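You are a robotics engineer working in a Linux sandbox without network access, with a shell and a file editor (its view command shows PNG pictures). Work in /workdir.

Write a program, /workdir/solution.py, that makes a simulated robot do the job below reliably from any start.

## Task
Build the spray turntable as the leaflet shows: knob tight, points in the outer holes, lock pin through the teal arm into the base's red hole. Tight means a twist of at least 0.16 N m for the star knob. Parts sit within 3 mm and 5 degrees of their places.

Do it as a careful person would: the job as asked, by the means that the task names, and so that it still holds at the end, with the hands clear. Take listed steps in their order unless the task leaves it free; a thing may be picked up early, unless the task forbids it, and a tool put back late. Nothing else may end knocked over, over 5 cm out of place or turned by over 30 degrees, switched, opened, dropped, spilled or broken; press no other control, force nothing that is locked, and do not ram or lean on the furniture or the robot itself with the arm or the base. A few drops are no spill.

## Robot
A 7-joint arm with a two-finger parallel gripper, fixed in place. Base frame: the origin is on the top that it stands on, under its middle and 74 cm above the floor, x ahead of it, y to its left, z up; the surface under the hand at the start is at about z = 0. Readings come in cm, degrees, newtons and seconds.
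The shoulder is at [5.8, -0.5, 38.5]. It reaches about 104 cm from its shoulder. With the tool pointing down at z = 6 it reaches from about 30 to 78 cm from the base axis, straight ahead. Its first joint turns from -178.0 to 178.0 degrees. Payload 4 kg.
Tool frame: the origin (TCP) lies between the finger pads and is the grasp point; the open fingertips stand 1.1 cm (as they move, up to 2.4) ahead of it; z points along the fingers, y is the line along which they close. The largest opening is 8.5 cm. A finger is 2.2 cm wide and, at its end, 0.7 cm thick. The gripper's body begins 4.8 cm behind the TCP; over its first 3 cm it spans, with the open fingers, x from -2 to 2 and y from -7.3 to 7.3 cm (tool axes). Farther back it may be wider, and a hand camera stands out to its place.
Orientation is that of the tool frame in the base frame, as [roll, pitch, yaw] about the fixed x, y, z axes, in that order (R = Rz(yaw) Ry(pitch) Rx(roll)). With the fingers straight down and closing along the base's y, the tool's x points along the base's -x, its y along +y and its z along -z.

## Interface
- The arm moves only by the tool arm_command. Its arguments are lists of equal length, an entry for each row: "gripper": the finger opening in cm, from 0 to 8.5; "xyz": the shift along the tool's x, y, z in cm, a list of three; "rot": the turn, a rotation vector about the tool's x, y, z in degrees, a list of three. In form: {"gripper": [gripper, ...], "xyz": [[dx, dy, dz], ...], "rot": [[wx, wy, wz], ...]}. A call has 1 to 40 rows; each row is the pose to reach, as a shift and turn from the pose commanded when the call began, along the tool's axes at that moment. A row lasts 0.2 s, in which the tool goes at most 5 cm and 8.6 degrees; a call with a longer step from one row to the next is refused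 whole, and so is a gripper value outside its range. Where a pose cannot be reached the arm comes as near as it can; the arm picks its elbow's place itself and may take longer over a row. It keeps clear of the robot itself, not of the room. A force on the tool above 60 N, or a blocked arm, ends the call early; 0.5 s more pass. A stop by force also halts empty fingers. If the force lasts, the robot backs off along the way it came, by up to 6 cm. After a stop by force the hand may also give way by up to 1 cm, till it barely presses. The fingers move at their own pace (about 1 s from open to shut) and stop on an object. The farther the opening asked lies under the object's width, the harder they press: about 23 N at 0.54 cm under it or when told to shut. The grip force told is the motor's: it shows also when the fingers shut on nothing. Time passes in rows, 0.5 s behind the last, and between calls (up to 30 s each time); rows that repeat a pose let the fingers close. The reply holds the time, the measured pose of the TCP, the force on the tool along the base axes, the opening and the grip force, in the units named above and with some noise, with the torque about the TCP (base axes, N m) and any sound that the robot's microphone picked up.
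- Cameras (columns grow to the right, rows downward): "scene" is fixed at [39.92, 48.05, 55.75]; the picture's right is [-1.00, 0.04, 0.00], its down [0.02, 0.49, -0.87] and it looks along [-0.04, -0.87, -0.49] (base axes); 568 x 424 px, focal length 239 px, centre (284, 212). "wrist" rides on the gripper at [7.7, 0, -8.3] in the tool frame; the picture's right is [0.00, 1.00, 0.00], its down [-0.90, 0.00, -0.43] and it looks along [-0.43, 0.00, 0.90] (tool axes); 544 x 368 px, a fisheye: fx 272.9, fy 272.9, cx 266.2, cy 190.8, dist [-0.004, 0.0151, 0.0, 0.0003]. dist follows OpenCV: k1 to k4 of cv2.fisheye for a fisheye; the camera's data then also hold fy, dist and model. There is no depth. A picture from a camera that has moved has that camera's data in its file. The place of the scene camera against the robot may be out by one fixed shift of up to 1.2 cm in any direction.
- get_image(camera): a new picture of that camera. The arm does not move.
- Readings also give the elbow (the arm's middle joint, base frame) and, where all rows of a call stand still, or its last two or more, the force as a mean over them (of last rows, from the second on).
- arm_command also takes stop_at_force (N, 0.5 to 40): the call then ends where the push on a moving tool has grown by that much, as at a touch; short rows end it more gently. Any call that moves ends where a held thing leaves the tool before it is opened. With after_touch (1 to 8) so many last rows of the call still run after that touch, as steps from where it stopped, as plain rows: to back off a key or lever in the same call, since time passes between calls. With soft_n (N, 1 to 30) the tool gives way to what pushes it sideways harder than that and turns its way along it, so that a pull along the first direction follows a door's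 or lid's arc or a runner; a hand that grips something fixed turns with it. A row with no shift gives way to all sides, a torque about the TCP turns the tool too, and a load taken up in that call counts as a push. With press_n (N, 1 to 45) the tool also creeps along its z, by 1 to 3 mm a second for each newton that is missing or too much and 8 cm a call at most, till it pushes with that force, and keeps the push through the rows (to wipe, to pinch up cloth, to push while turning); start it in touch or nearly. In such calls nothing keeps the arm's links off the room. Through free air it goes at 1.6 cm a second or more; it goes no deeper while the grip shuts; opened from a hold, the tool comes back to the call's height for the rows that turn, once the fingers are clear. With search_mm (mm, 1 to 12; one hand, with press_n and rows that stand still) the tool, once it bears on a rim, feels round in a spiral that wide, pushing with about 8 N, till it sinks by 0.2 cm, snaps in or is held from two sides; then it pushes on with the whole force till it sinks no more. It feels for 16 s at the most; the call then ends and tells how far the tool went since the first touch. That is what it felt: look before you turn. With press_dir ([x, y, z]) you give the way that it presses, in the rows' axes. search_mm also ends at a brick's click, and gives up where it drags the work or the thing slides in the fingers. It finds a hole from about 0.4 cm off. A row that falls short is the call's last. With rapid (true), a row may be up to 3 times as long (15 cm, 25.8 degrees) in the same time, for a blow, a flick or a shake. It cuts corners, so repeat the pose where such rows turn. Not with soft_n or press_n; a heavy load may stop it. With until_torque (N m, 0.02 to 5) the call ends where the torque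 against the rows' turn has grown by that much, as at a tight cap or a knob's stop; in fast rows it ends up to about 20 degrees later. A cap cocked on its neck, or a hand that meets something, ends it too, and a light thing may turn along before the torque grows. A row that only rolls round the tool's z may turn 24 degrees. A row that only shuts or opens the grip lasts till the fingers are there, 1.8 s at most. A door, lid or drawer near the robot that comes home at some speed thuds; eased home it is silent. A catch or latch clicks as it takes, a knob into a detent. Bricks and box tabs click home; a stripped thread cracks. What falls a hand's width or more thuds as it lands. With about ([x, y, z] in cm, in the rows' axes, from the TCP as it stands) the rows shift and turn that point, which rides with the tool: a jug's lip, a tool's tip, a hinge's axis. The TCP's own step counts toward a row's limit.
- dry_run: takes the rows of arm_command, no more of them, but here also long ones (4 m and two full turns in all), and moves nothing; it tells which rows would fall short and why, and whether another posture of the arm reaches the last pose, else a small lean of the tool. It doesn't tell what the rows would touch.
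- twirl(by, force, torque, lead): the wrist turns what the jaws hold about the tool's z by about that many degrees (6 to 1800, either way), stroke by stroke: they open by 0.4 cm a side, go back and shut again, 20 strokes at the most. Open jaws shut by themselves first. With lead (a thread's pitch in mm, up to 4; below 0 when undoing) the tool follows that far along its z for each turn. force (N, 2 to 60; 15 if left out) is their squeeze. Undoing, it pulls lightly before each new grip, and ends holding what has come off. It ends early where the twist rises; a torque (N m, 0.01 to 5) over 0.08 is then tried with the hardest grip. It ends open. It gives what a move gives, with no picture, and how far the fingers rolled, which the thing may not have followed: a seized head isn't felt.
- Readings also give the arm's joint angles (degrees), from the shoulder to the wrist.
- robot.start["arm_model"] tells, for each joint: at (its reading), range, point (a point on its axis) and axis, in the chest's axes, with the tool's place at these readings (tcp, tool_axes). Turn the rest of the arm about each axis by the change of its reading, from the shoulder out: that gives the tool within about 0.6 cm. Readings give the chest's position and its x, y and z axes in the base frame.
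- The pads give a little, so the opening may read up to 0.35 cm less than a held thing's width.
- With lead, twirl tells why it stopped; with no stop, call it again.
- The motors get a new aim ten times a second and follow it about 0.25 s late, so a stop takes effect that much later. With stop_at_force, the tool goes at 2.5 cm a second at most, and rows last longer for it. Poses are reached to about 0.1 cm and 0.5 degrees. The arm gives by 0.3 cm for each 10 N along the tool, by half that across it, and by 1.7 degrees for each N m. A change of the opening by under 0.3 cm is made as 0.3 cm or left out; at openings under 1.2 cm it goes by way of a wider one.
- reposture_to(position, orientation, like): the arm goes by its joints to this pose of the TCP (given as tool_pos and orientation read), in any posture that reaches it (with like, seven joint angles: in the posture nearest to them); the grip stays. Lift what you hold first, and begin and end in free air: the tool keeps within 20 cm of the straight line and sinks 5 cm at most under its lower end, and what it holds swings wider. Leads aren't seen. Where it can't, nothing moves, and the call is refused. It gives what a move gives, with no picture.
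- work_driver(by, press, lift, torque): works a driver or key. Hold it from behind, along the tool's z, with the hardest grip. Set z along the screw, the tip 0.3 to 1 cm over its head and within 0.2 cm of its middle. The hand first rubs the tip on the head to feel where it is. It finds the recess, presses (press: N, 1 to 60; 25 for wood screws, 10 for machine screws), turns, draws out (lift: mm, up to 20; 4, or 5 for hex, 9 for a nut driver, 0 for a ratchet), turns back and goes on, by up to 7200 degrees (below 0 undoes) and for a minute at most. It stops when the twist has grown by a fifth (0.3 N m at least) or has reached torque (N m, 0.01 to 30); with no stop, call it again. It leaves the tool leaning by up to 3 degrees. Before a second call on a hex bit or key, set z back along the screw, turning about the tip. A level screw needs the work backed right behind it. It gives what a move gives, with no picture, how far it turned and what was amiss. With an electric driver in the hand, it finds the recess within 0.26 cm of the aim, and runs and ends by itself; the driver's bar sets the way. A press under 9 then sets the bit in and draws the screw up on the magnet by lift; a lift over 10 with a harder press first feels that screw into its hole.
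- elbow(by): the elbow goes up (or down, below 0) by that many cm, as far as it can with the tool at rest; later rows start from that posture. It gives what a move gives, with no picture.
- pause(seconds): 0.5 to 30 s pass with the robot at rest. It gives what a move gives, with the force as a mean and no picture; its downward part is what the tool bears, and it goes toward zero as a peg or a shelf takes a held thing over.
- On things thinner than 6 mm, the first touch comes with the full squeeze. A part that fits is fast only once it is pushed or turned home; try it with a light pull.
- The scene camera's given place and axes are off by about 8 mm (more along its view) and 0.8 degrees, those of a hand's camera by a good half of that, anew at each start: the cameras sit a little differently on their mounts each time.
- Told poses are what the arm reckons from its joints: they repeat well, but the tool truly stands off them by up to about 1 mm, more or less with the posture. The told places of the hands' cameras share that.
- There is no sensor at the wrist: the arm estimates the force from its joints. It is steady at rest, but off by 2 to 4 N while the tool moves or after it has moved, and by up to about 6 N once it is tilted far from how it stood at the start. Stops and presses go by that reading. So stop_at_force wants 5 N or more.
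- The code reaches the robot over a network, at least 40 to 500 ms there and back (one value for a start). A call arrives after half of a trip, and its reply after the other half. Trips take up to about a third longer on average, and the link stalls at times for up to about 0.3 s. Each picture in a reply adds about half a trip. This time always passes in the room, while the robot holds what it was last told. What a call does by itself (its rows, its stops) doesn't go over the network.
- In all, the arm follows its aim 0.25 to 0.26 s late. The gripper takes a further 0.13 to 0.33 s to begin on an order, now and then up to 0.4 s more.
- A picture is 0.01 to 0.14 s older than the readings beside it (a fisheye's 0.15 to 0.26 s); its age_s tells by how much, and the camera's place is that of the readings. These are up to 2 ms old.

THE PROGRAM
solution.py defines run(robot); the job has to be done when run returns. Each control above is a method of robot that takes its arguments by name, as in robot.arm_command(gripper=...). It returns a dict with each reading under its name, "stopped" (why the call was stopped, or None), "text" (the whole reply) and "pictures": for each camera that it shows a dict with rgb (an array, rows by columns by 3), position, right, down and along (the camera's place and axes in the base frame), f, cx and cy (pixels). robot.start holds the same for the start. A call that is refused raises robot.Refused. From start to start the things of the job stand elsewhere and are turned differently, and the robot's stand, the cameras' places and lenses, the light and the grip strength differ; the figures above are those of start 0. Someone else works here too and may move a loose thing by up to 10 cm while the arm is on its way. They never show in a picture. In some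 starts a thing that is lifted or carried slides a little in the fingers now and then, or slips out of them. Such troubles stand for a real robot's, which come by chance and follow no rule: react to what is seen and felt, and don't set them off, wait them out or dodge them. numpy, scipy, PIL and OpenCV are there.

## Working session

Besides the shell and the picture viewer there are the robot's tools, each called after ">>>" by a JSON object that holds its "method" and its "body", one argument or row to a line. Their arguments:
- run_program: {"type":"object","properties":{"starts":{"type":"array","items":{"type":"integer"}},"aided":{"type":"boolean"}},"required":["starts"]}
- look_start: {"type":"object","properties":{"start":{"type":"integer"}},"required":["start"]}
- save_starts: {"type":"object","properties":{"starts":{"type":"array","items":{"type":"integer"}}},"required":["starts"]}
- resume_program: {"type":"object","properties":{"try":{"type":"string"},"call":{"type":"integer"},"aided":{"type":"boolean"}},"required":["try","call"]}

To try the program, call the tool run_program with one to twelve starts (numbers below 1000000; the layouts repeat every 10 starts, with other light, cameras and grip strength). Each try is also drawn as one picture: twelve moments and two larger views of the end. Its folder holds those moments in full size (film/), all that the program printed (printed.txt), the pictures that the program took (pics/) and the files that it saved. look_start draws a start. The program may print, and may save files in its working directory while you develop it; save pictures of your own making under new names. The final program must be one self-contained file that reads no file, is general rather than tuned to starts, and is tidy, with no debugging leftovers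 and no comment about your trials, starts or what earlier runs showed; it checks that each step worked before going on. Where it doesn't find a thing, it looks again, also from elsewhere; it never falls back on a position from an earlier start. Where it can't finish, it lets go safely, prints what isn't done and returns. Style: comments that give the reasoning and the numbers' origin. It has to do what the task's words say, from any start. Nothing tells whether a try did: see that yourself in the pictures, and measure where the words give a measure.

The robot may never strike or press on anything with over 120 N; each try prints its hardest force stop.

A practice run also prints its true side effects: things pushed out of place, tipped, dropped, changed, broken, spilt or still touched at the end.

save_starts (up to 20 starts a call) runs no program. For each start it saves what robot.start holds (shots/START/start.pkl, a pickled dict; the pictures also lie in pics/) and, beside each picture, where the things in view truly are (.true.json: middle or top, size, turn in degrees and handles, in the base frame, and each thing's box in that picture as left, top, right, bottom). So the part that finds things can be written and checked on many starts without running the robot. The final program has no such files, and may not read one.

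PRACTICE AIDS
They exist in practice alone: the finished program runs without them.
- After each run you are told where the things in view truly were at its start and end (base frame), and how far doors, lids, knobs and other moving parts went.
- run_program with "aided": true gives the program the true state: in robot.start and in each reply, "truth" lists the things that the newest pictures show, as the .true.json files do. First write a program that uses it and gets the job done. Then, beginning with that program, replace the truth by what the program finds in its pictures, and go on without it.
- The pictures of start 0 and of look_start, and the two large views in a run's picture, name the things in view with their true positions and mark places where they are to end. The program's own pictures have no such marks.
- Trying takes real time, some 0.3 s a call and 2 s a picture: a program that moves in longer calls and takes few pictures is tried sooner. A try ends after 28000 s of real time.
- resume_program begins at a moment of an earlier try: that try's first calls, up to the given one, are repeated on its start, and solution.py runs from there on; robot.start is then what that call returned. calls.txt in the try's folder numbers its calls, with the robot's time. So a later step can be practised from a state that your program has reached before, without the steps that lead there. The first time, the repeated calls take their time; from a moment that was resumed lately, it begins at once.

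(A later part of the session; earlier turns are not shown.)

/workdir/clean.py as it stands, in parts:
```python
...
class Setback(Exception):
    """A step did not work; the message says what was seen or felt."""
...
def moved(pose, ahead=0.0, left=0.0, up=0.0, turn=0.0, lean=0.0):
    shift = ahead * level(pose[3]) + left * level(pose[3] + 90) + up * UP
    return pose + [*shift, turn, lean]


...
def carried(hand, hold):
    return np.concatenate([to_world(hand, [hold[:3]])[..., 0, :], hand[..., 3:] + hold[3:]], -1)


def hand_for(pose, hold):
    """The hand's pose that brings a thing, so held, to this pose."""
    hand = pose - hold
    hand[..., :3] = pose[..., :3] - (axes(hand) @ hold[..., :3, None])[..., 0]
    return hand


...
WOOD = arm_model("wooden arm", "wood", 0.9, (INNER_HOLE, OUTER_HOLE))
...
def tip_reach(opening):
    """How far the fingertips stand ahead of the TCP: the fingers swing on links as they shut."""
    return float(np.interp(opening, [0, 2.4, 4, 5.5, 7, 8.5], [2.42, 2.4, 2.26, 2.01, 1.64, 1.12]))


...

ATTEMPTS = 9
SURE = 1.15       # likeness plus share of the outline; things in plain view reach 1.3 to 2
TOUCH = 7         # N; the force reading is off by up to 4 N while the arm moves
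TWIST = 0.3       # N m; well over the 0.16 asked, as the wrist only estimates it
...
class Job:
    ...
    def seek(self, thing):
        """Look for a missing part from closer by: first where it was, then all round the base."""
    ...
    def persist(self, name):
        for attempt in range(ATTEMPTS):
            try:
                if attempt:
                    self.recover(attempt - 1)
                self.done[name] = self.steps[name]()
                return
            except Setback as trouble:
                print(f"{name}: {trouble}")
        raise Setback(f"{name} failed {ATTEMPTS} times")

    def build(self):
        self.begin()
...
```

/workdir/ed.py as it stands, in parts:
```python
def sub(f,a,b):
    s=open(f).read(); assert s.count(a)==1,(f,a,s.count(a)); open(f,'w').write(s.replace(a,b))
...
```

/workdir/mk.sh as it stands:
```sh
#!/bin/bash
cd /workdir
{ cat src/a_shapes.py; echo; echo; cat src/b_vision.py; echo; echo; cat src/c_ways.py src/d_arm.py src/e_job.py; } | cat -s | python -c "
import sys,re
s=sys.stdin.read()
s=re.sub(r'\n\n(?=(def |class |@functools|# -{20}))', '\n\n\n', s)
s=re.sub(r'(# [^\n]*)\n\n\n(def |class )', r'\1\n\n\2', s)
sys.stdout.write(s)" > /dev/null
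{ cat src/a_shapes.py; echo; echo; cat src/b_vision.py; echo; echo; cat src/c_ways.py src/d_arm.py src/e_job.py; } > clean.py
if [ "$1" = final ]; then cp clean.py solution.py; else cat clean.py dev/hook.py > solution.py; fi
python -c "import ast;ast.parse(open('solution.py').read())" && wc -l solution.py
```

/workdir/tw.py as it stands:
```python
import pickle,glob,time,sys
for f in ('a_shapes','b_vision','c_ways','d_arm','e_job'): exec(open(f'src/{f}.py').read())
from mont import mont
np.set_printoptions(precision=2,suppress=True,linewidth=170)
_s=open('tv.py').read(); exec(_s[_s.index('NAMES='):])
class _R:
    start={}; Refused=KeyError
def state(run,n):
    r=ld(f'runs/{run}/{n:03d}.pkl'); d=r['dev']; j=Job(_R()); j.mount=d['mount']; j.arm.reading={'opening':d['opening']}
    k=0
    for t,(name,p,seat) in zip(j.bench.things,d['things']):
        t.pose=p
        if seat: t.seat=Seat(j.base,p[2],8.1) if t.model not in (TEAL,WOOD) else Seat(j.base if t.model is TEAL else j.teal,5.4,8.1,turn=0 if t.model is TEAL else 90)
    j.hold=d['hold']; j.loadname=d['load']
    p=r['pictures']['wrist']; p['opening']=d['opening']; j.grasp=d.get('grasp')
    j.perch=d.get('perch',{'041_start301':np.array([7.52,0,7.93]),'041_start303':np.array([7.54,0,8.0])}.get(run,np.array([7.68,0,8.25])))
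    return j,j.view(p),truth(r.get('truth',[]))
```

```bash
cd /workdir; cat src/c_ways.py src/d_arm.py
```

```text
# ---------------------------------------------------------------------------------------------
# Ways for the hand.

SHOULDER = np.array([6.0, 0.0, 38.5])
UPPER_ARM, FOREARM, WRIST = 42.08, 31.43, 30.95   # from the robot's arm model
CARRY = 9.5                                       # clears the stud and all loose things by over 1 cm
CORNERS = np.array(list(itertools.product((-1, 1), repeat=3)))
SPARE = 1.3                                       # the jaws open this much wider than the part
OVERHANG = 7.5                                    # gripped further off its middle, an arm tips in the pads


def bearing(points):
    return np.degrees(np.arctan2(points[..., 1], points[..., 0] - SHOULDER[0]))


def posture(hands):
    """The seven joint angles, roughly, with the elbow straight up."""
    wrist = hands[..., :3] + WRIST * axes(hands)[..., 2]
    span = np.linalg.norm(wrist - SHOULDER, axis=-1)

    def corner(a, b, opposite):
        return np.degrees(np.arccos(np.clip((a ** 2 + b ** 2 - opposite ** 2) / (2 * a * b), -1, 1)))

    swing = bearing(wrist)
    roll = wrap(hands[..., 3] - swing)
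    shoulder = np.degrees(np.arccos((wrist[..., 2] - SHOULDER[2]) / span)) - corner(UPPER_ARM, span, FOREARM)
    elbow = 180 - corner(UPPER_ARM, FOREARM, span)
    bend = 180 - shoulder - elbow - hands[..., 4] * np.cos(np.radians(roll))
    return np.stack([swing, shoulder, 0 * span, elbow, 0 * span, bend, roll], -1)


def strain(hands, slack=0):
    """A cost that favours an upright hand and joints in mid range; infinite near their ends."""
    swing, _, _, elbow, _, bend, roll = np.moveaxis(np.abs(posture(hands)), -1, 0)
    fine = ((elbow > 24 - 4 * slack) & (elbow < 142.5 + slack) & (bend < 110 + 2 * slack)
            & (roll < 150 + 3 * slack) & (swing < 170))
    cost = np.abs(hands[..., 4]) + hands[..., 4] ** 2 / 50 + roll ** 2 / 1000
    return np.where(fine, cost + np.maximum(34 - elbow, 0) + np.maximum(elbow - 137, 0), np.inf)


def sweep(way, step=3.0):
    """Poses along a list of waypoints. They swing about the first joint, so the wrist never
    winds up. A step of 3 cm and 7 degrees is well within what a row may do."""
    way = np.array(way)
    side = bearing(way)
    polar = np.stack([apart(way, SHOULDER), side, way[:, 2], wrap(way[:, 3] - side), way[:, 4]], 1)
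    rows = [polar[:1]]
    for a, b in zip(polar, polar[1:]):
        out, swing, rise, roll, lean = b - a
        length = np.linalg.norm([out, rise, np.radians(swing) * max(a[0], b[0])])
        count = int(max(length / step, np.hypot(swing + roll, lean) / 7)) + 1
        rows.append(np.linspace(a, b, count + 1)[1:])
    out, side, z, roll, lean = np.vstack(rows).T
    return np.column_stack([SHOULDER[:2] + out[:, None] * level(side)[:, :2], z, side + roll, lean])


def at_height(pose, z):
    return np.array([*pose[:2], z, *pose[3:]])


# Above the palm: the camera's housing, the wrist and the module on it.
CAMERA_SKIN = box_skin(box(3.8, 10.5, -2.2, 2.2, 7, 12), 2.5)
WRIST_SKIN = np.vstack([CAMERA_SKIN, box_skin(drum(4.7, 14, 35), 2.5), box_skin(drum(5, 14, 24, x=4), 2.5)])


@functools.lru_cache
def hand_skin(opening):
    return np.vstack([finger_model(opening).skin, WRIST_SKIN])


def load_skin(thing, hold):
    return to_world(hold, thing.model.skin)


def whole_skin(opening, thing, hold):
    return hand_skin(opening) if hold is None else np.vstack([hand_skin(opening), load_skin(thing, hold)])


def tips(hold):
    return abs(to_local(hold, -1.5 * UP)[0]) > OVERHANG


def kind_of(hold):
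    return tuple(hold.round(1))


@functools.lru_cache
def holds_for(model, tilt):
    """The ways to hold a thing that lies with this lean, as (costs, holds)."""
    lying = abs(tilt) > 45
    # An arm is best gripped just clear of its notch, with the camera over its bore.
    offsets = [side * x for x in (4, 5.5, 7, 9, 11, 13, 15) for side in (1, -1)] if model in BARS else [0]
    options = []
    # With the least bite, the fingertips clear the table under the thinnest ring by 0.1 cm.
    bites = model.bite, 0.65 * model.bite, max(0.35 * model.bite, 0.2), 0.1
    for lean, offset, bite in itertools.product(range(-40, 86 if lying else 46, 5), offsets, bites):
        # A leaning pad reaches lowest with one corner, so the part goes towards that corner.
        aside = -0.45 * np.clip(lean / 20, -1, 1)
        for shift in {aside, aside * (not lying)}:
            spot = np.array([shift, 0, bite - tip_reach(model.width), 0, tilt - lean])
            cost = 9 * abs(offset) + 4 * max(-offset, 0) + 60 * (1 - bite / model.bite) + lying * spot[4] ** 2 / 50
            if -50 < -spot[4] < 86 or lying and abs(lean) < 30:
                options.append((cost, [*to_world(spot, [[offset, 0, 0]])[0], *spot[3:]]))
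    return tuple(map(np.array, zip(*options)))


END_HOLD = np.array([15, 0, WOOD.bite - tip_reach(WOOD.width), 0, 0])


def somersault(pose):
    """The hand's way that turns an arm end over end. Lifted by one end, it pivots in the pads and
    hangs aslant; the hand leans to swing it past the vertical, and lays it down in an arc about its
    other end, 32 cm away."""
    stations = [(-15, 0, 0), (-15, 34, 45), (-8, 34, -45)]
    stations += [(32 * np.cos(np.radians(a)) - 17, 32 * np.sin(np.radians(a)), -0.6 * a)
                 for a in (74, 60, 45, 30, 15, 3)]
    pivots = np.array([moved(pose, ahead, up=up, lean=lean) for ahead, up, lean in stations])
    return hand_for(pivots, END_HOLD * [0, 1, 1, 1, 1])


class Seat:
    """A part's place: at this height, so far along the thing that takes it, turned so against it
    (None: any way). The part's lower end enters at the mouth; it may fall the last drop cm."""

    def __init__(self, anchor, height, mouth, drop=0.0, along=0.0, turn=None):
        self.anchor, self.height, self.mouth = anchor, height, mouth
        self.drop, self.along, self.turn = drop, along, turn

    def pose(self, heading):
        """The seated part's pose, as near to this heading as it may be."""
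        pose = at_height(moved(self.anchor.pose, self.along), self.height)
        if self.turn is None:
            pose[3:] = heading, 0
        else:
            pose[3] += self.turn
            pose = pose if abs(wrap(pose[3] - heading)) <= 90 else flipped(pose)
        return pose

    def poses(self):
        headings = range(0, 360, 15) if self.turn is None else self.anchor.pose[3] + self.turn + np.array([0, 180])
        return np.array([self.pose(heading) for heading in headings])


class Bench:
    """All things of the work place, as far as they are known, and the ways between them."""

    def __init__(self):
        self.things = [Thing(STAND, np.zeros(5))]

    def add(self, model):
        self.things.append(Thing(model))
        return self.things[-1]

    def known(self, *but):
        return [thing for thing in self.things if thing.pose is not None and thing not in but]

    def gaps(self, hands, skin, but=None):
        """For each pose, the skin's distance from the table and from each box, up to 2 cm."""
        points = axes(hands) @ skin.T + hands[:, :3, None]
        lowest, highest = points.min(2), points.max(2)
        gaps = [np.minimum(lowest[:, 2], 2)]
        for thing in self.known(but):
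            boxes = np.array(thing.model.boxes)
            corners = to_world(thing.pose, boxes[:, None, :3] + boxes[:, None, 3:6] * CORNERS)
            for b, low, high in zip(boxes, corners.min(1) - 2, corners.max(1) + 2):
                gap = np.full(len(hands), 2.0)
                near = np.flatnonzero(((highest > low) & (lowest < high)).all(1))
                if len(near):
                    x, y, z = points[near].swapaxes(0, 1)
                    which, k = np.nonzero((z < high[2]) & (x > low[0]) & (x < high[0]) & (y > low[1]) & (y < high[1]))
                    np.minimum.at(gap, near[which], box_distance(b, to_local(thing.pose, points[near[which], :, k])))
                gaps.append(gap - 0.5 * (thing.model is STAND))
        return np.stack(gaps, 1)

    def passable(self, way, opening, thing, hold, margin):
        """The hand and its load keep the margin all the way, unless the way ends nearer than that."""
        hands = sweep(way, 1.5)
        if np.isinf(strain(hands[2:], 1)).any():
            return False
        for skin in [hand_skin(opening)] + ([] if hold is None else [load_skin(thing, hold)]):
            gaps = self.gaps(hands, skin, thing)
            ends = gaps[[0, -1]].min(0)
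            # The boxes have no holes, so a peg that ends in one passes deeper on its way.
            if (gaps < np.minimum(ends - 0.05 - (ends < -0.05), margin)).any():
                return False
        return True

    def way_up(self, hand, opening, thing, hold):
        """From low down to carrying height; from under the stand's plate it leads sideways first."""
        lowest = to_world(hand, whole_skin(opening, thing, hold))[:, 2].min()
        top = moved(hand, up=max(CARRY - lowest, 0))
        ways = [[hand, top]]
        if hold is not None and lowest < 0.5:
            ways += [[hand, moved(hand, up=0.5), moved(hand, *shift, 0.5), moved(top, *shift)]
                     for length in (3, 6, 9, 12) for shift in length * level(np.arange(0, 360, 45))[:, :2]]
        return next((way for way in ways if self.passable(way, opening, thing, hold, 0.6)), None)

    def routes(self, start, goal, opening, thing, hold, hub):
        """Lists of waypoints from start to goal, the lowest first, if need be by way of the hub.
        The last but one is above the goal. An arm that would tip is dragged, not lifted."""
        if hold is not None and tips(hold) and to_world(start, load_skin(thing, hold))[:, 2].min() < 0.5:
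            drag = [start, moved(start, up=0.2), moved(goal, up=0.2), goal]
            if (self.passable(drag, opening, thing, hold, 0.6)
                    and self.passable([goal, moved(goal, up=CARRY)], opening + SPARE, thing, None, 0.6)):
                yield drag
            return
        out = self.way_up(start, opening, thing, hold)
        back = out and self.way_up(goal, opening, thing, hold)
        if not back:
            return
        a, b = out[-1], back[-1]
        middle = [np.array([*hub[:2], max(a[2], b[2]), bearing(hub), lean]) for lean in (a[4], b[4])]
        for rise in (0, 3, 8, 16):
            for vias in ([], [np.array([*a[:3], *b[3:]])], [np.array([*b[:3], *a[3:]])], middle):
                way = [a] + [moved(pose, up=rise) for pose in (a, *vias, b)] + [b]
                if self.passable(way, opening, None if hold is None else thing, hold, 1.3):
                    yield out[:-1] + way + back[-2::-1]

    def grips(self, thing, barred):
        """The grips that have room, the best first, as (hand, hold); but none of the barred kinds."""
        model, pose = thing.model, thing.pose
        if abs(pose[4]) > 3 or model in BARS:
            poses = [pose, flipped(pose)]
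        else:
            poses = [moved(pose, turn=turn) for turn in range(0, 360, model.period or 15)]
        options = [(*holds_for(model, round(pose[4], 1)), pose) for pose in poses]
        costs, holds, hands = map(np.concatenate, zip(*[(c, h, hand_for(pose, h)) for c, h, pose in options]))
        costs += np.maximum(strain(hands), strain(hands + [0, 0, 7, 0, 0]))
        if model in BARS:
            costs[thing.distance(to_world(hands, CAMERA_SKIN)).min(1) < 0.4] = np.inf
        order = [k for k in np.argsort(costs) if np.isfinite(costs[k]) and kind_of(holds[k]) not in barred]
        for batch in np.array_split(np.array(order, int), len(order) // 150 + 1):
            tight = self.tightness(hands[batch], model, thing)
            for k in batch[np.argsort(costs[batch] + tight)][:np.isfinite(tight).sum()]:
                yield hands[k], holds[k]

    def tightness(self, hands, model, but):
        """A cost for want of room beside the jaws, open and shut; infinite where they would touch."""
        skin = np.vstack([hand_skin(model.width), hand_skin(model.width + SPARE)])
        fine, cost = np.arange(len(hands)), np.full(len(hands), np.inf)
        # A few of the points rule out most poses at little cost.
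        for points in (skin[::13], skin):
            fine = fine[self.gaps(hands[fine], points, but).min(1) > 0.07]
        # Raised a little, the fingertips no longer count what lies just under them.
        cost[fine] = 25 * np.maximum(0.8 - self.gaps(hands[fine] + [0, 0, 0.5, 0, 0], skin, but).min(1), 0)
        return cost

    def landings(self, thing, hold, seats, slack=0):
        """Where the hand can let go of its load, the best first, as (hand, seat, the load's fall).
        A plan is made without slack, which leaves that for a grip that turns out a little off."""
        if seats[0].anchor.model and tips(hold):
            return []
        options = [(hand + [0, 0, fall, 0, 0], seat, fall) for seat in seats for hand in hand_for(seat.poses(), hold)
                   for fall in np.arange(0, seat.drop + 0.3 * slack + 0.01, 0.15)]
        hands = np.array([option[0] for option in options])
        costs = strain(hands, slack) + [30 * option[2] for option in options]
        if thing.model in BARS and seats[0].anchor.model:
            # Feeling for the notch tilts the hand by some degrees, for which the elbow needs room.
            costs[posture(hands)[:, 3] > 135 + 6 * slack] = np.inf
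        fine = np.isfinite(costs)
        costs[fine] += self.tightness(hands[fine], thing.model, thing)
        return [options[k] for k in np.argsort(costs) if np.isfinite(costs[k])]

    def freedom(self, thing, pose):
        """The share of headings at which the open jaws have room round a small part at this place."""
        opening = thing.model.width + 2 * SPARE
        below = [other for other in self.known(thing) if not other.seat]
        height = support(below, pose[None, :3], 0.4)[0] + tip_reach(opening) + 0.3
        hands = np.array([[*pose[:2], height, heading, 0] for heading in range(0, 180, 30)])
        return np.mean(self.gaps(hands, hand_skin(opening), thing).min(1) > 0.1)

    def pushes(self, thing):
        """Strokes of the shut fingers that bring a loose part into the open, the best first. Each is
        (entry, start, end): the fingers slide in along their length, so they can get under the cross."""
        pose, fingers = thing.pose, hand_skin(0)
        body = to_world(pose, thing.model.skin)
        floor = max(body[:, 2].min(), 0) + (0.3 if abs(pose[4]) > 45 else 0.15)
        options = []
        for side, length in itertools.product(range(0, 360, 15), (4, 6, 8, 11, 14)):
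            ahead = level(side)
            path = np.linspace(pose, pose + [*length * ahead, 0, 0], 9)
            gaps = self.gaps(path, thing.model.skin, thing)
            # A part whose peg is in a hole lies deep in another's box, and can't be pushed.
            if (gaps < np.minimum(gaps[0] - 0.2, 0)).any() or gaps[0].min() < -0.9:
                continue
            freedom = self.freedom(thing, path[-1])
            for turn, lean, left in itertools.product((0, 90, 180, 270), range(-30, 76, 15), (0, 1, -1)):
                # The hand starts with its lowest corner just over the floor, and 0.4 cm behind the part.
                start = np.array([*pose[:3] + left * level(side + 90), side + turn, lean])
                start[2] += floor - to_world(start, fingers)[:, 2].min()
                tips = to_world(start, fingers)
                tips = tips[tips[:, 2] < max(body[:, 2].max(), floor + 0.1)]
                start[:3] -= ahead * ((tips @ ahead).max() - (body @ ahead).min() + 0.4)
                end = start + [*(length + 0.4) * ahead, 0, 0]
                cost = 6 * length - 150 * freedom + 30 * abs(left) + strain(start) + strain(end)
                if freedom and np.isfinite(cost):
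                    options.append((cost, start + [*6 * axes(start)[:, 2], 0, 0], start, end))
        for _, entry, start, end in sorted(options, key=lambda option: option[0]):
            if (self.gaps(sweep([entry, start, end], 1), fingers, thing).min() > 0.05
                    and thing.distance(to_world(sweep([entry, start], 1), fingers)).min() > 0.1):
                yield entry, start, end

    def berths(self, thing, base):
        """Free places on the table for a part, the best first. An arm may have to be dragged, so it
        stays near. A small part goes clear of the cross, to where the hand moves most freely."""
        here, skin, bar = thing.pose, thing.model.skin, thing.model in BARS
        height, lean = min((rest[:2] for rest in thing.model.rests if rest[2] == 0),
                           key=lambda rest: abs(rest[1] - abs(here[4])))
        rest = np.array([*here[:2], height, here[3], lean])
        if bar:
            shifts = [(0, 0)] + [length * level(side)[:2]
                                 for length in (2, 4, 6, 9, 12, 17, 24) for side in range(0, 360, 30)]
            poses = np.array([moved(rest, *shift, turn=turn) for shift in shifts for turn in range(-180, 180, 12)])
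            costs = np.linalg.norm(to_world(poses, skin) - to_world(here, skin), axis=-1).max(1)
        else:
            # The table's edge is over 35 cm from the base. A part that lies is best taken foot first.
            out, side, turn = np.array(list(itertools.product((23, 27, 31), range(0, 360, 12), range(-90, 91, 45)))).T
            poses = np.tile(rest, (len(out), 1))
            poses[:, :2] = base[:2] + out[:, None] * level(side)[:, :2]
            poses[:, 3] = bearing(poses) + turn + 180
            costs = apart(poses, here) / 2 + np.abs(apart(poses, SHOULDER) - 44) + np.abs(turn) / 4
        for pose in poses[np.argsort(costs)]:
            gaps = self.gaps(np.linspace(pose, rest, 8)[:8 if bar else 1], skin, thing)[:, 1:]
            if gaps[0].min() > (0.7 if bar else 1.4) and gaps.min() > -0.05:
                yield pose

    def strips(self, thing, base, front):
        """Places where an arm has room for a somersault, in which it swings out behind. The table
        reaches over 35 cm to the front of the base and 52 cm to its sides; the middle comes first."""
        out, side, heading = np.array(list(itertools.product(range(16, 41, 3), range(0, 360, 8), range(0, 360, 12)))).T
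        poses = np.column_stack([base[:2] + out[:, None] * level(side)[:, :2], 0 * out + 0.9, heading, 0 * out])
        ends = to_local(np.array([*base[:3], front, 0]), to_world(poses, [[17, 0, 0], [-17, 0, 0]]))
        spread = np.linalg.norm(ends[..., :2] / [35, 52], axis=-1).max(1)
        poses = poses[np.argsort(spread)][:np.sum(spread < 1)]
        for pose in poses[self.gaps(poses, thing.model.skin, thing)[:, 1:].min(1) > 1.0]:
            way, swept = somersault(pose), np.array([moved(pose, ahead, up=4) for ahead in (0, -16)])
            if (np.isfinite(strain(way)).all() and self.gaps(swept, thing.model.skin, thing).min() > 0.7
                    and self.gaps(way, hand_skin(thing.model.width + SPARE), thing)[:, 1:].min() > 0.7
                    and self.passable(way, thing.model.width, thing, None, 0.6)):
                yield pose

    def covered(self, base):
        """The loose parts that the cross would hit, or keep the fingers from."""
        cross, later = Thing(CROSS, base), copy.copy(self)
        later.things = [thing for thing in self.things if thing.model not in BARS] + [cross]
        near = [thing for thing in later.known()
                if thing.model in (NYLON, KNOB, PIN, POINT) and apart(thing.pose, base) < 23]
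        return [thing for thing in near
                if cross.distance(to_world(thing.pose, [*thing.model.skin, (5 - thing.pose[2]) * UP])).min() < 0
                or not any(later.way_up(hand, thing.model.width, thing, hold) for hand, hold in later.grips(thing, ()))]


# ---------------------------------------------------------------------------------------------
# The robot.

class Arm:
    def __init__(self, robot):
        self.robot, self.reading, self.jaws = robot, robot.start, 8.5

    @property
    def tool(self):
        return Rotation.from_euler("xyz", self.reading["orientation"], degrees=True)

    @property
    def pose(self):
        return pose_of(self.reading["tool_pos"], self.tool.as_matrix() @ AS_TOOL)

    @property
    def opening(self):
        return self.reading["opening"]

    def call(self, control, **arguments):
        try:
            self.reading = control(**arguments)
        except self.robot.Refused as refusal:
            raise Setback(f"the robot refused a move ({refusal})") from None
        return self.reading["stopped"]

    def rows(self, hands):
        back = self.tool.inv()
        turns = back * Rotation.from_matrix(axes(hands) @ AS_TOOL)
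        return {"gripper": [self.jaws] * len(hands),
                "xyz": back.apply(hands[:, :3] - self.reading["tool_pos"]).tolist(),
                "rot": turns.as_rotvec(degrees=True).tolist()}

    def reaches(self, way):
        hands = sweep([self.pose, *way])
        hands = hands[np.linspace(0, len(hands) - 1, min(len(hands), 40)).round().astype(int)]
        try:
            return "would fall short" not in self.robot.dry_run(**self.rows(hands))["text"]
        except self.robot.Refused:
            return False

    def move(self, *way, touch=None):
        """Go along the waypoints. With touch, go slowly, stop at that force and tell whether it came."""
        hands = sweep([self.pose, *way], 0.3 if touch else 3.0)[1:]
        # Two rows at rest let the arm, which follows 0.25 s late, arrive before it is read.
        hands = np.vstack([hands, hands[-1], hands[-1]])
        for part in np.array_split(hands, len(hands) // (30 if touch else 14) + 1):
            stop = self.call(self.robot.arm_command, **self.rows(part), **({"stop_at_force": touch} if touch else {}))
            if stop and touch and "force" in stop:
                return True
            if stop:
                raise Setback(stop)
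            if np.linalg.norm(self.pose[:3] - part[-1, :3]) > 1.5:
                raise Setback("the arm fell short of its way")
            if not touch:
                self.keep_elbow_up()
        return False

    def keep_elbow_up(self):
        """Left to itself, the elbow drifts sideways as the hand turns, and could meet the wall."""
        if abs((self.reading["elbow"] - SHOULDER) @ level(posture(self.pose)[0] + 90)) > 7:
            self.call(self.robot.elbow, by=30)

    def contorted(self):
        """Whether the wrist has flipped over, which halves its useful range."""
        return np.abs(wrap(self.reading["joint angles"] - posture(self.pose))).max() > 90

    def reposture(self, hand):
        """Go to a pose in free air with the elbow straight up, if the robot finds a way. The more
        the hand leans, the straighter the wrist is, and the less it swings as it flips back."""
        for pose in (moved(hand, lean=lean) for lean in (0, 15, 30)):
            orientation = Rotation.from_matrix(axes(pose) @ AS_TOOL).as_euler("xyz", degrees=True)
            try:
                self.reading = self.robot.reposture_to(position=pose[:3].tolist(), orientation=orientation.tolist(),
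                                                       like=posture(pose).tolist())
            except self.robot.Refused:
                continue
            if self.reading["stopped"]:
                raise Setback(self.reading["stopped"])
            return

    def set_jaws(self, opening):
        self.jaws = opening
        self.call(self.robot.arm_command, gripper=[opening], xyz=[[0, 0, 0]], rot=[[0, 0, 0]])

    def feel_in(self, force):
        """Press down and feel round for the hole."""
        still = [[0, 0, 0]] * 5
        self.call(self.robot.arm_command, gripper=[self.jaws] * 5, xyz=still, rot=still, press_n=force,
                  search_mm=3, press_dir=self.tool.inv().apply(-UP).tolist())

    def twist(self, angle, torque, pitch):
        """Screw on what is between the jaws; tell whether the torque was reached."""
        stop = self.call(self.robot.twirl, by=angle, force=15, torque=torque, lead=pitch) or ""
        if "nothing" in stop:
            raise Setback(stop)
        return "torque asked for" in stop

    def picture(self, camera="wrist"):
        """A picture, with the opening and the camera's told place on the hand."""
        picture = self.robot.get_image(camera=camera)["pictures"][camera]
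        perch = self.tool.inv().apply(np.subtract(picture["position"], self.reading["tool_pos"])) @ AS_TOOL
        return {**picture, "opening": self.opening, "perch": perch}
```

```bash
cd /workdir; cat dev/flip.py; cat dev/hook.py; cat ed.py; diff -r src_043 src | head -220
```

```text
# ---- development: practise turning an arm over ----
def _tr(j,thing,what):
    j.arm.picture("scene")
    _log('TRUTH',what,j.arm.pose,[(t['centre'],t['yaw'],t.get('tilt')) for t in _D.truth if _NAMES.get(t['name'],[0])[0] is thing.model])
def _build(self):
    self.begin()
    thing=self.wood if int(abs(self.mount[0])*1e4)%3 else self.teal
    seats=[Seat(self.base, CROSS_TOP - 0.9, STUD_TOP, turn=0)]
    _mv=Arm.move
    def move(arm,*way,**kw):
        if len(way)==8 and self.load and self.hold[0]>14 and watch:
            for k,p in enumerate(way):
                _mv(arm,p,**kw)
                if k in (0,1,3,5,7): _tr(self,thing,k)
            return False
        return _mv(arm,*way,**kw)
    Arm.move=move
    for k in range(2):
        watch=k==0
        self.pick(thing,seats); print(thing.model.name,'upside down:',thing.upside_down)
        self.turn_over(); _tr(self,thing,'end')
        self.recover(0)
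    self.pick(thing,seats); print(thing.model.name,'upside down:',thing.upside_down)
    self.steps={}
Job.build=_build


# ---- development hook (not part of the final program) ----
import pickle, time, traceback
np.set_printoptions(precision=2, suppress=True, linewidth=200)
_NAMES={'turntable base':(BASE,-4.1),'lower cross arm':(TEAL,0),'upper cross arm':(WOOD,0),'bearing race':(RACE,0),'roller cage':(CAGE,0),'nylon washer':(NYLON,0),'star knob':(KNOB,.8),'lock pin':(PIN,2.7),'painting point':(POINT,-.7),'point block':(BLOCK,-1.2),'bearing board':(BOARD,-.8)}
class _D: truth=[]; n=0; calls=0; job=None; t0=time.time(); f=None; t=0
def _log(*a):
    if _D.f is None: _D.f=open('log.txt','w',buffering=1)
    print('%4.0f c%d'%(_D.t,_D.calls),*a,file=_D.f)
def _err(model,pose):
    if pose is None: return 'none'
    c=[t for t in _D.truth if _NAMES.get(t['name'],[0])[0] is model]
    if not c: return str(pose)
    t=min(c,key=lambda t:np.linalg.norm(np.array(t['centre'])-pose[:3]))
    e=pose[:3]-_NAMES[t['name']][1]*axes(pose)[:,2]-t['centre']
    return f"{pose} err{e}"+(f" a{(pose[3]-t['yaw']+model.period/2)%model.period-model.period/2:.1f}" if model.period>60 else '')+f" tilt{t.get('tilt')}"
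class _Robot:
    def __init__(s,r): s.r=r; s.start=r.start; s.Refused=r.Refused
    def __getattr__(s,name):
        def f(**kw):
            _D.calls+=1
            try: r=getattr(s.r,name)(**kw)
            except s.r.Refused as e: _log('REFUSED',name,e); raise
            _D.t=r.get('time_s',_D.t)
            if name=='get_image':
                _D.n+=1; _D.truth=r.get('truth',[]); j=_D.job
                r['dev']=dict(hand=j.arm.pose,grasp=j.grasp,mount=j.mount,perch=j.perch,opening=j.arm.opening,load=j.load and j.load.model.name,hold=j.hold,things=[(t.model.name,t.pose,bool(t.seat)) for t in j.bench.things])
                pickle.dump(r,open('%03d.pkl'%_D.n,'wb')); _log('  pic',_D.n)
            elif name=='dry_run':
                if 'short' in r['text']: _log('  dry',r['text'][:150])
            else:
                extra=[l[:170] for l in r['text'].split('\n') if not l.startswith(('hardest','stops so','time_s','tool_pos','orient','contact_f','moment','opening','finger_f','joint','elbow','chest','mean force'))]
                if extra or name!='arm_command' or 'stop_at_force' in kw or 'press_n' in kw:
                    _log('  ',name[:5],{k:v for k,v in kw.items() if k in('stop_at_force','press_n','by')},r['tool_pos'],'F',r['contact_force'],'o',r['opening'],np.round(r['joint angles']).astype(int),extra or '')
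                _D.side=max(getattr(_D,'side',0),abs((r['elbow']-SHOULDER)@level(posture(pose_of(r['tool_pos'],Rotation.from_euler('xyz',r['orientation'],degrees=True).as_matrix()@AS_TOOL))[0]+90)))
            return r
        return f
def _wrap(cls,name,after):
    old=getattr(cls,name)
    def f(self,*a,**k):
        t=time.process_time()
        try: r=old(self,*a,**k)
        except Setback as e: _log('SETBACK in',name,e); raise
        if r is None and name=='plan' if not isinstance(r,(np.ndarray,np.generic)) else False: return r
        _log(name,after(self,r,*a),'(%.0fs)'%(time.process_time()-t) if time.process_time()-t>2 else ''); return r
    setattr(cls,name,f)
_wrap(Job,'take_stock',lambda s,r,*a:'mount %s perch %s\n'%(s.mount,s.perch)+'\n'.join('        %s %s'%(t.model.name,_err(t.model,t.pose)) for t in s.bench.things[1:] if not t.seat))
_wrap(Job,'spot',lambda s,r,t:f'{t.model.name} {r:.2f} '+_err(t.model,t.pose))
_wrap(Job,'measure_hold',lambda s,r,v:f's{r:.2f} {s.hold} '+_err(s.load.model,s.load.pose))
_wrap(Job,'track',lambda s,r,seat,v:_err(seat.anchor.model,seat.anchor.pose) if seat.anchor.model else '')
_wrap(Job,'plan',lambda s,r,t,*a:f'{t.model.name} hand {r[0][-1]} hold {r[1]} n{len(r[0])}' if r else 'noplan')
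_wrap(Job,'berths',lambda s,r,t,*a:f'{t.model.name} {[b.anchor.pose for b in r or []][:2]}')
_wrap(Job,'pick',lambda s,r,*a:f'{s.hold} o{s.arm.opening}')
_wrap(Job,'insert',lambda s,r,hand:f'{r} {s.arm.pose-hand} hand {hand}')
_wrap(Job,'straighten',lambda s,r,seat:f'{r} {s.load.pose}' if s.load.model in BARS else '')
_wrap(Job,'nudge',lambda s,r,t:f'{r} {t.pose}')
_wrap(Job,'seek',lambda s,r,t:_err(t.model,t.pose))
_wrap(Job,'make_room',lambda s,r:f'{s.leaflet.pose}')
_wrap(Job,'confirm',lambda s,r,t:f'{t.model.name} {r} '+_err(t.model,t.pose))
_wrap(Job,'persist',lambda s,r,name:('=================== '+name+' elbow %.0f'%_D.side,setattr(_D,'side',0))[0])
_wrap(Job,'grip',lambda s,r,*a:f'{s.hold} o{s.arm.opening} {s.load.upside_down}')
_wrap(Job,'turn_over',lambda s,r:f'{s.source.anchor.pose}')
_wrap(Job,'put_back',lambda s,r:'')
_wrap(Job,'sits',lambda s,r,t,v:f'{t.model.name} {r} share {_D.fit[1]:.2f} {_D.fit[0]-t.seat.pose(t.pose[3])}')
_fit=fit
def fit(*a,**k):
    _D.fit=_fit(*a,**k); return _D.fit
_init=Job.__init__
def _init2(s,robot): _init(s,robot); _D.job=s
Job.__init__=_init2
_run=run
def run(robot):
    _run(_Robot(robot)); print('real %.0f'%(time.time()-_D.t0))
def sub(f,a,b):
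    s=open(f).read(); assert s.count(a)==1,(f,a,s.count(a)); open(f,'w').write(s.replace(a,b))
def method(f,name,new):
    """replace a whole method/function"""
    import re
    s=open(f).read(); m=re.search(r'^( *)def '+name+r'\(',s,re.M); assert m,name
    ind=len(m.group(1)); rest=s[m.end():]
    e=re.search(r'\n\n+(?= {0,%d}\S)'%ind,rest)
    end=m.end()+e.start() if e else len(s.rstrip('\n'))
    open(f,'w').write(s[:m.start()]+new.strip('\n')+s[end:])
A,B,C,D,J=[f'src/{n}.py' for n in ('a_shapes','b_vision','c_ways','d_arm','e_job')]
H='dev/hook.py'
diff -r src_043/a_shapes.py src/a_shapes.py
230a231,234
> # The middle of an arm, seen from its notched face and from its flush face.
> NOTCHED, FLUSH = (Model("middle", [], [circle(BORE, z, 24), line((-1.6, -2, z), (1.6, -2, z), 10),
>                                        line((1.6, 2, z), (-1.6, 2, z), 10)]) for z in (0, 0.9))
> 
321a326
>         self.upside_down = False
diff -r src_043/b_vision.py src/b_vision.py
310a311,317
> def shows_wrong_face(model, pose, view):
>     """The teal arm needs its notch up and the wooden arm down; one that has fallen may have turned over."""
>     notched, flush = (fit(middle, pose, [view], (0.05, 0.05, 0, 0, 0), reaches=(1.5, 1.5))[1]
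>                       for middle in (NOTCHED, FLUSH))
>     return (flush - notched if model is TEAL else notched - flush) > 0.25
> 
> 
diff -r src_043/c_ways.py src/c_ways.py
106a107,120
> END_HOLD = np.array([15, 0, WOOD.bite - tip_reach(WOOD.width), 0, 0])
> 
> 
> def somersault(pose):
>     """The hand's way that turns an arm end over end. Lifted by one end, it pivots in the pads and
>     hangs aslant; the hand leans to swing it past the vertical, and lays it down in an arc about its
>     other end, 32 cm away."""
>     stations = [(-15, 0, 0), (-15, 34, 45), (-8, 34, -45)]
>     stations += [(32 * np.cos(np.radians(a)) - 17, 32 * np.sin(np.radians(a)), -0.6 * a)
>                  for a in (74, 60, 45, 30, 15, 3)]
>     pivots = np.array([moved(pose, ahead, up=up, lean=lean) for ahead, up, lean in stations])
>     return hand_for(pivots, END_HOLD * [0, 1, 1, 1, 1])
> 
> 
310a325,339
>                 yield pose
> 
>     def strips(self, thing, base, front):
>         """Places where an arm has room for a somersault, in which it swings out behind. The table
>         reaches over 35 cm to the front of the base and 52 cm to its sides; the middle comes first."""
>         out, side, heading = np.array(list(itertools.product(range(16, 41, 3), range(0, 360, 8), range(0, 360, 12)))).T
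>         poses = np.column_stack([base[:2] + out[:, None] * level(side)[:, :2], 0 * out + 0.9, heading, 0 * out])
>         ends = to_local(np.array([*base[:3], front, 0]), to_world(poses, [[17, 0, 0], [-17, 0, 0]]))
>         spread = np.linalg.norm(ends[..., :2] / [35, 52], axis=-1).max(1)
>         poses = poses[np.argsort(spread)][:np.sum(spread < 1)]
>         for pose in poses[self.gaps(poses, thing.model.skin, thing)[:, 1:].min(1) > 1.0]:
>             way, swept = somersault(pose), np.array([moved(pose, ahead, up=4) for ahead in (0, -16)])
>             if (np.isfinite(strain(way)).all() and self.gaps(swept, thing.model.skin, thing).min() > 0.7
>                     and self.gaps(way, hand_skin(thing.model.width + SPARE), thing)[:, 1:].min() > 0.7
>                     and self.passable(way, thing.model.width, thing, None, 0.6)):
diff -r src_043/e_job.py src/e_job.py
244a245
>         thing.upside_down = model in BARS and shows_wrong_face(model, pose, view)
423a425,428
>         self.grip(thing, hold)
> 
>     def grip(self, thing, hold):
>         model = thing.model
445a451,470
>     def turn_over(self):
>         """Lay the arm in the hand on a free strip of the table, take it by its end and turn it over."""
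>         thing = self.load
>         strips = self.bench.strips(thing, self.base.pose, self.leaflet.pose[3])
>         strips = list(itertools.islice((pose for pose in strips if self.arm.reaches(somersault(pose))), 8))
>         if not strips:
>             raise Setback(f"the {thing.model.name} is upside down, and there is no room to turn it over")
>         self.deliver([Seat(Thing(None, pose), pose[2], -0.5, 0.3, turn=0) for pose in strips])
>         thing.pose = min(strips, key=lambda pose: apart(pose, thing.pose) + abs(wrap(2 * (pose - thing.pose)[3])) / 10)
>         if not self.travel([moved(hand_for(thing.pose, END_HOLD), up=CARRY)]):
>             raise Setback(f"there is no way to the {thing.model.name}'s end")
>         self.grip(thing, END_HOLD)
>         way = somersault(thing.pose)
>         try:
>             self.arm.move(*way[1:])
>             self.lower(moved(way[-1], up=-1.5))
>         finally:
>             self.let_go()
>             thing.pose = self.source.anchor.pose
> 
626a652,654
>         if self.load and self.load.upside_down:
>             self.turn_over()
>             raise Setback(f"the {model.name} lay upside down and had to be turned over")
```

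```bash
cd /workdir; for d in runs/043_start31{0,1,2,3,7,9} runs/038_start30{1,5}; do echo $d; grep -E '=======|SETBACK in (install|pick|persist)' $d/log.txt | awk '{printf "%s:%s ", $1, $5}'; echo; done; grep -n "^WOOD\|^TEAL\|def arm_model\|def tip_reach\|def hand_for\|def hold_of\|def moved\|def carried" -A6 src/a_shapes.py | head -90; cat t114.py
```

```text
runs/043_start310
105:lower 135:roller 168:upper 198:teal 244:wooden 269:nylon 294:star 557:tightening 597:lock 624:painting 649:painting 696:painting 725:painting 
runs/043_start311
63:lower 93:roller 120:upper 149:teal 304:wooden 332:nylon 359:star 628:tightening 663:lock 691:painting 720:painting 747:painting 774:painting 
runs/043_start312
118:lower 154:roller 191:upper 231:teal 324:wooden 359:nylon 392:star 696:tightening 736:lock 768:painting 822:painting 854:painting 890:painting 
runs/043_start313
67:lower 105:roller 141:upper 169:teal 246:wooden 274:nylon 301:star 576:tightening 655:pick 722:lock 764:painting 796:painting 827:painting 858:painting 
runs/043_start317
74:lower 111:roller 149:upper 189:teal 201:pick 2833:persist 
runs/043_start319
62:lower 90:roller 119:upper 126:pick 188:teal 218:wooden 243:nylon 270:star 532:tightening 567:lock 595:painting 624:painting 652:painting 688:painting 
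runs/038_start301
66:lower 97:roller 127:upper 478:teal 717:persist 
runs/038_start305
68:lower 99:roller 137:upper 215:teal 249:wooden 278:nylon 307:star 586:tightening 630:lock 670:painting 699:painting 731:painting 765:painting 
60:def moved(pose, ahead=0.0, left=0.0, up=0.0, turn=0.0, lean=0.0):
61-    shift = ahead * level(pose[3]) + left * level(pose[3] + 90) + up * UP
62-    return pose + [*shift, turn, lean]
63-
64-
65-def flipped(pose):
66-    """The same place for a thing that looks alike from both ends."""
--
70:def hold_of(hand, pose):
71-    """A thing's pose as the hand sees it."""
72-    return np.array([*to_local(hand, pose[:3]), wrap(pose[3] - hand[3]), pose[4] - hand[4]])
73-
74-
75:def carried(hand, hold):
76-    return np.concatenate([to_world(hand, [hold[:3]])[..., 0, :], hand[..., 3:] + hold[3:]], -1)
77-
78-
79:def hand_for(pose, hold):
80-    """The hand's pose that brings a thing, so held, to this pose."""
81-    hand = pose - hold
82-    hand[..., :3] = pose[..., :3] - (axes(hand) @ hold[..., :3, None])[..., 0]
83-    return hand
84-
85-
--
218:def arm_model(name, paint, bore_height, holes):
219-    rim = rectangle(17, 2, 0.9, (56, 10), 1.8)
220-    edges = [rim[np.abs(rim[:, 0]) > 2.4], circle(BORE, bore_height, 24)]
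221-    edges += [circle(HOLE, 0.9, 18, x=side * x) for x in holes for side in (1, -1)]
222-    return Model(name, [box(-17, 17, -2, 2, -0.9, 0.9)], edges,
223-                 spots={paint: straddle(rectangle(17, 2, 0.6, (10, 3), 0), 0.6, 1.5)},
224-                 rests=[(0.9, 0, 0, 2.5)], period=180, grain=1.2, width=4.0, bite=0.7)
--
227:TEAL = arm_model("teal arm", "teal", 0.0, (RED_HOLE, INNER_HOLE, OUTER_HOLE))
228:WOOD = arm_model("wooden arm", "wood", 0.9, (INNER_HOLE, OUTER_HOLE))
229-RINGS, BARS = (NYLON, RACE, CAGE), (TEAL, WOOD)
230-
231-# The middle of an arm, seen from its notched face and from its flush face.
232-NOTCHED, FLUSH = (Model("middle", [], [circle(BORE, z, 24), line((-1.6, -2, z), (1.6, -2, z), 10),
233-                                       line((1.6, 2, z), (-1.6, 2, z), 10)]) for z in (0, 0.9))
234-
--
293:def tip_reach(opening):
294-    """How far the fingertips stand ahead of the TCP: the fingers swing on links as they shut."""
295-    return float(np.interp(opening, [0, 2.4, 4, 5.5, 7, 8.5], [2.42, 2.4, 2.26, 2.01, 1.64, 1.12]))
296-
297-
298-def finger_model(opening):
299-    """The palm and both fingers with their links, and the edges of the pads as the hand camera sees them."""
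exec(open('tw.py').read())
for run,n,who in [('043_start317',37,'wood')]+[(f'043_start{s}',n,w) for s in range(310,320) for n,w in ((18,'teal'),(25,'wood'))]:
    j,v,tr=state(run,n); th=getattr(j,who); t=time.time()
    out=list(itertools.islice(j.bench.strips(th,j.base.pose,j.leaflet.pose[3]),30))
    print(run,who,j.base.pose[:2],j.leaflet.pose[3].round(),len(out),out[:1],out[7:8],'%.1fs'%(time.time()-t))
```

```bash
cd /workdir; python - <<'E'
from ed import *
s=open(C).read()
a=s.index("END_HOLD = "); b=s.index("class Seat:")
s=s[:a]+'''PIVOT = np.array([-0.6, 0, 0.5 - tip_reach(WOOD.width), 0, 0])      # between the pads' lower corners
END_HOLD = carried(moved(PIVOT, lean=-60), np.array([15, 0, 0, 0, 0]))   # an arm's end, gripped aslant


def somersault(pose):
    """The hand's way that turns an arm end over end. It lifts the arm by one end and leans the other
    way, which swings it past the vertical. On the way down, the table makes it pivot in the pads; that
    arc is wider than the arm is long, so the far end trails and can't jam."""
    stations = [(-15, 0, 60), (-15, 35, 60), (-13, 35, -55)]
    stations += [(38 * np.cos(np.radians(a)) - 23, 32 * np.sin(np.radians(a)), -0.8 * a)
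                 for a in (68, 56, 44, 30, 15, 3)]
    return hand_for(np.array([moved(pose, ahead, up=up, lean=lean) for ahead, up, lean in stations]), PIVOT)


'''+s[b:]
open(C,'w').write(s)
sub(C,"np.array([moved(pose, ahead, up=4) for ahead in (0, -16)])","np.array([moved(pose, -7, up=0.8), moved(pose, -17, up=5)])")
sub(J,'''        for attempt in range(ATTEMPTS):
            try:''','''        begun = self.arm.reading["time_s"]
        for attempt in range(ATTEMPTS):
            try:''')
sub(J,'''                print(f"{name}: {trouble}")
        raise Setback(f"{name} failed {ATTEMPTS} times")''','''                print(f"{name}: {trouble}")
            if self.arm.reading["time_s"] > begun + PATIENCE:
                break
        raise Setback(f"{name} failed {attempt + 1} times")''')
sub(J,'''ATTEMPTS = 9
''','''ATTEMPTS = 9
PATIENCE = 750    # s for one step; the longest, tightening, takes some 300
''')
s=open('dev/flip.py').read()
s=s.replace("int(abs(self.mount[0])*1e4)%3","int(abs(self.mount[0])*1e4)%4")
s=s.replace("    seats=[","    if thing.pose is None: self.seek(thing)\n    seats=[")
s=s.replace("self.hold[0]>14","self.hold[4]<-50")
s=s.replace("(0,1,3,5,7)","(0,1,2,3,5,7)")
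open('dev/flip.py','w').write(s)
E
./mk.sh; awk 'length>120' src/*.py; timeout 500 python t114.py
```

```text
1971 solution.py
043_start317 wood [47.03 -2.63] 391.0 29 [array([ 62.41,  -7.04,   0.9 , 276.  ,   0.  ])] [array([62.41, -7.04,  0.9 , 72.  ,  0.  ])] 1.4s
043_start310 teal [ 52.06 -11.63] 393.0 30 [array([ 59.08,   2.76,   0.9 , 300.  ,   0.  ])] [array([ 49.13,  16.22,   0.9 , 336.  ,   0.  ])] 1.0s
043_start310 wood [ 52.06 -11.61] 393.0 30 [array([ 59.07,   2.77,   0.9 , 300.  ,   0.  ])] [array([ 55.88,  10.06,   0.9 , 312.  ,   0.  ])] 1.2s
043_start311 teal [35.04 30.01] 442.0 30 [array([ 50.42,  34.42,   0.9 , 324.  ,   0.  ])] [array([ 35.6,  46. ,   0.9, 336. ,   0. ])] 0.8s
043_start311 wood [35.05 30.01] 442.0 30 [array([ 50.43,  34.42,   0.9 , 324.  ,   0.  ])] [array([ 35.61,  46.  ,   0.9 , 336.  ,   0.  ])] 0.8s
043_start312 teal [28.62 41.04] 365.0 30 [array([35.42, 20.12,  0.9 , 72.  ,  0.  ])] [array([33.48, 13.47,  0.9 , 72.  ,  0.  ])] 0.8s
043_start312 wood [28.64 41.03] 365.0 15 [array([33.5 , 13.46,  0.9 , 72.  ,  0.  ])] [array([25.4, 10.2,  0.9, 96. ,  0. ])] 0.9s
043_start313 teal [ 45.54 -12.09] 410.0 30 [array([ 60.16, -18.6 ,   0.9 , 264.  ,   0.  ])] [array([ 61.39, -14.32,   0.9 , 264.  ,   0.  ])] 1.4s
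043_start313 wood [ 45.59 -12.09] 410.0 16 [array([ 64.4 ,  -9.45,   0.9 , 276.  ,   0.  ])] [array([ 28.35,   9.97,   0.9 , 300.  ,   0.  ])] 1.5s
043_start314 teal [44.17 15.02] 336.0 30 [array([60.28,  4.96,  0.9 , 72.  ,  0.  ])] [array([62.83,  3.37,  0.9 , 72.  ,  0.  ])] 1.1s
043_start314 wood [44.19 15.09] 336.0 30 [array([27.41,  6.17,  0.9 , 72.  ,  0.  ])] [array([58.74,  2.88,  0.9 , 84.  ,  0.  ])] 1.0s
043_start315 teal [45.07 -4.81] 407.0 30 [array([ 60.45,  -9.22,   0.9 , 276.  ,   0.  ])] [array([ 58.64, -13.29,   0.9 , 264.  ,   0.  ])] 1.4s
043_start315 wood [44.98 -4.78] 407.0 30 [array([ 60.36,  -9.19,   0.9 , 276.  ,   0.  ])] [array([ 58.55, -13.26,   0.9 , 264.  ,   0.  ])] 1.4s
043_start316 teal [50.7  -6.91] 400.0 6 [array([ 64.68,  13.82,   0.9 , 300.  ,   0.  ])] [] 1.1s
043_start316 wood [50.63 -6.97] 400.0 16 [array([ 34.98,  -3.64,   0.9 , 288.  ,   0.  ])] [array([ 30.49,  12.48,   0.9 , 300.  ,   0.  ])] 1.3s
043_start317 teal [47.   -2.67] 391.0 30 [array([ 62.38,  -7.08,   0.9 , 276.  ,   0.  ])] [array([ 59.71, -16.79,   0.9 , 264.  ,   0.  ])] 1.4s
043_start317 wood [47.01 -2.62] 391.0 30 [array([ 62.39,  -7.03,   0.9 , 276.  ,   0.  ])] [array([62.39, -7.03,  0.9 , 72.  ,  0.  ])] 1.3s
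043_start318 teal [44.67 -2.44] 418.0 13 [array([ 60.05,  -6.85,   0.9 , 276.  ,   0.  ])] [array([ 60.78, -12.51,   0.9 , 276.  ,   0.  ])] 1.3s
043_start318 wood [44.68 -2.43] 418.0 10 [array([ 60.06,  -6.84,   0.9 , 276.  ,   0.  ])] [array([ 63.34, -14.09,   0.9 , 276.  ,   0.  ])] 1.4s
043_start319 teal [ 44.28 -18.  ] 406.0 13 [array([ 57.85, -26.48,   0.9 , 264.  ,   0.  ])] [array([ 54.9 ,  -2.25,   0.9 , 276.  ,   0.  ])] 0.9s
043_start319 wood [ 44.22 -18.03] 406.0 10 [array([ 29.18, -12.55,   0.9 , 288.  ,   0.  ])] [array([ 56.52,   0.21,   0.9 , 288.  ,   0.  ])] 1.0s
```

```bash
cd /workdir; ./mk.sh; cat dev/flip.py >> solution.py
```

```text
1971 solution.py
```

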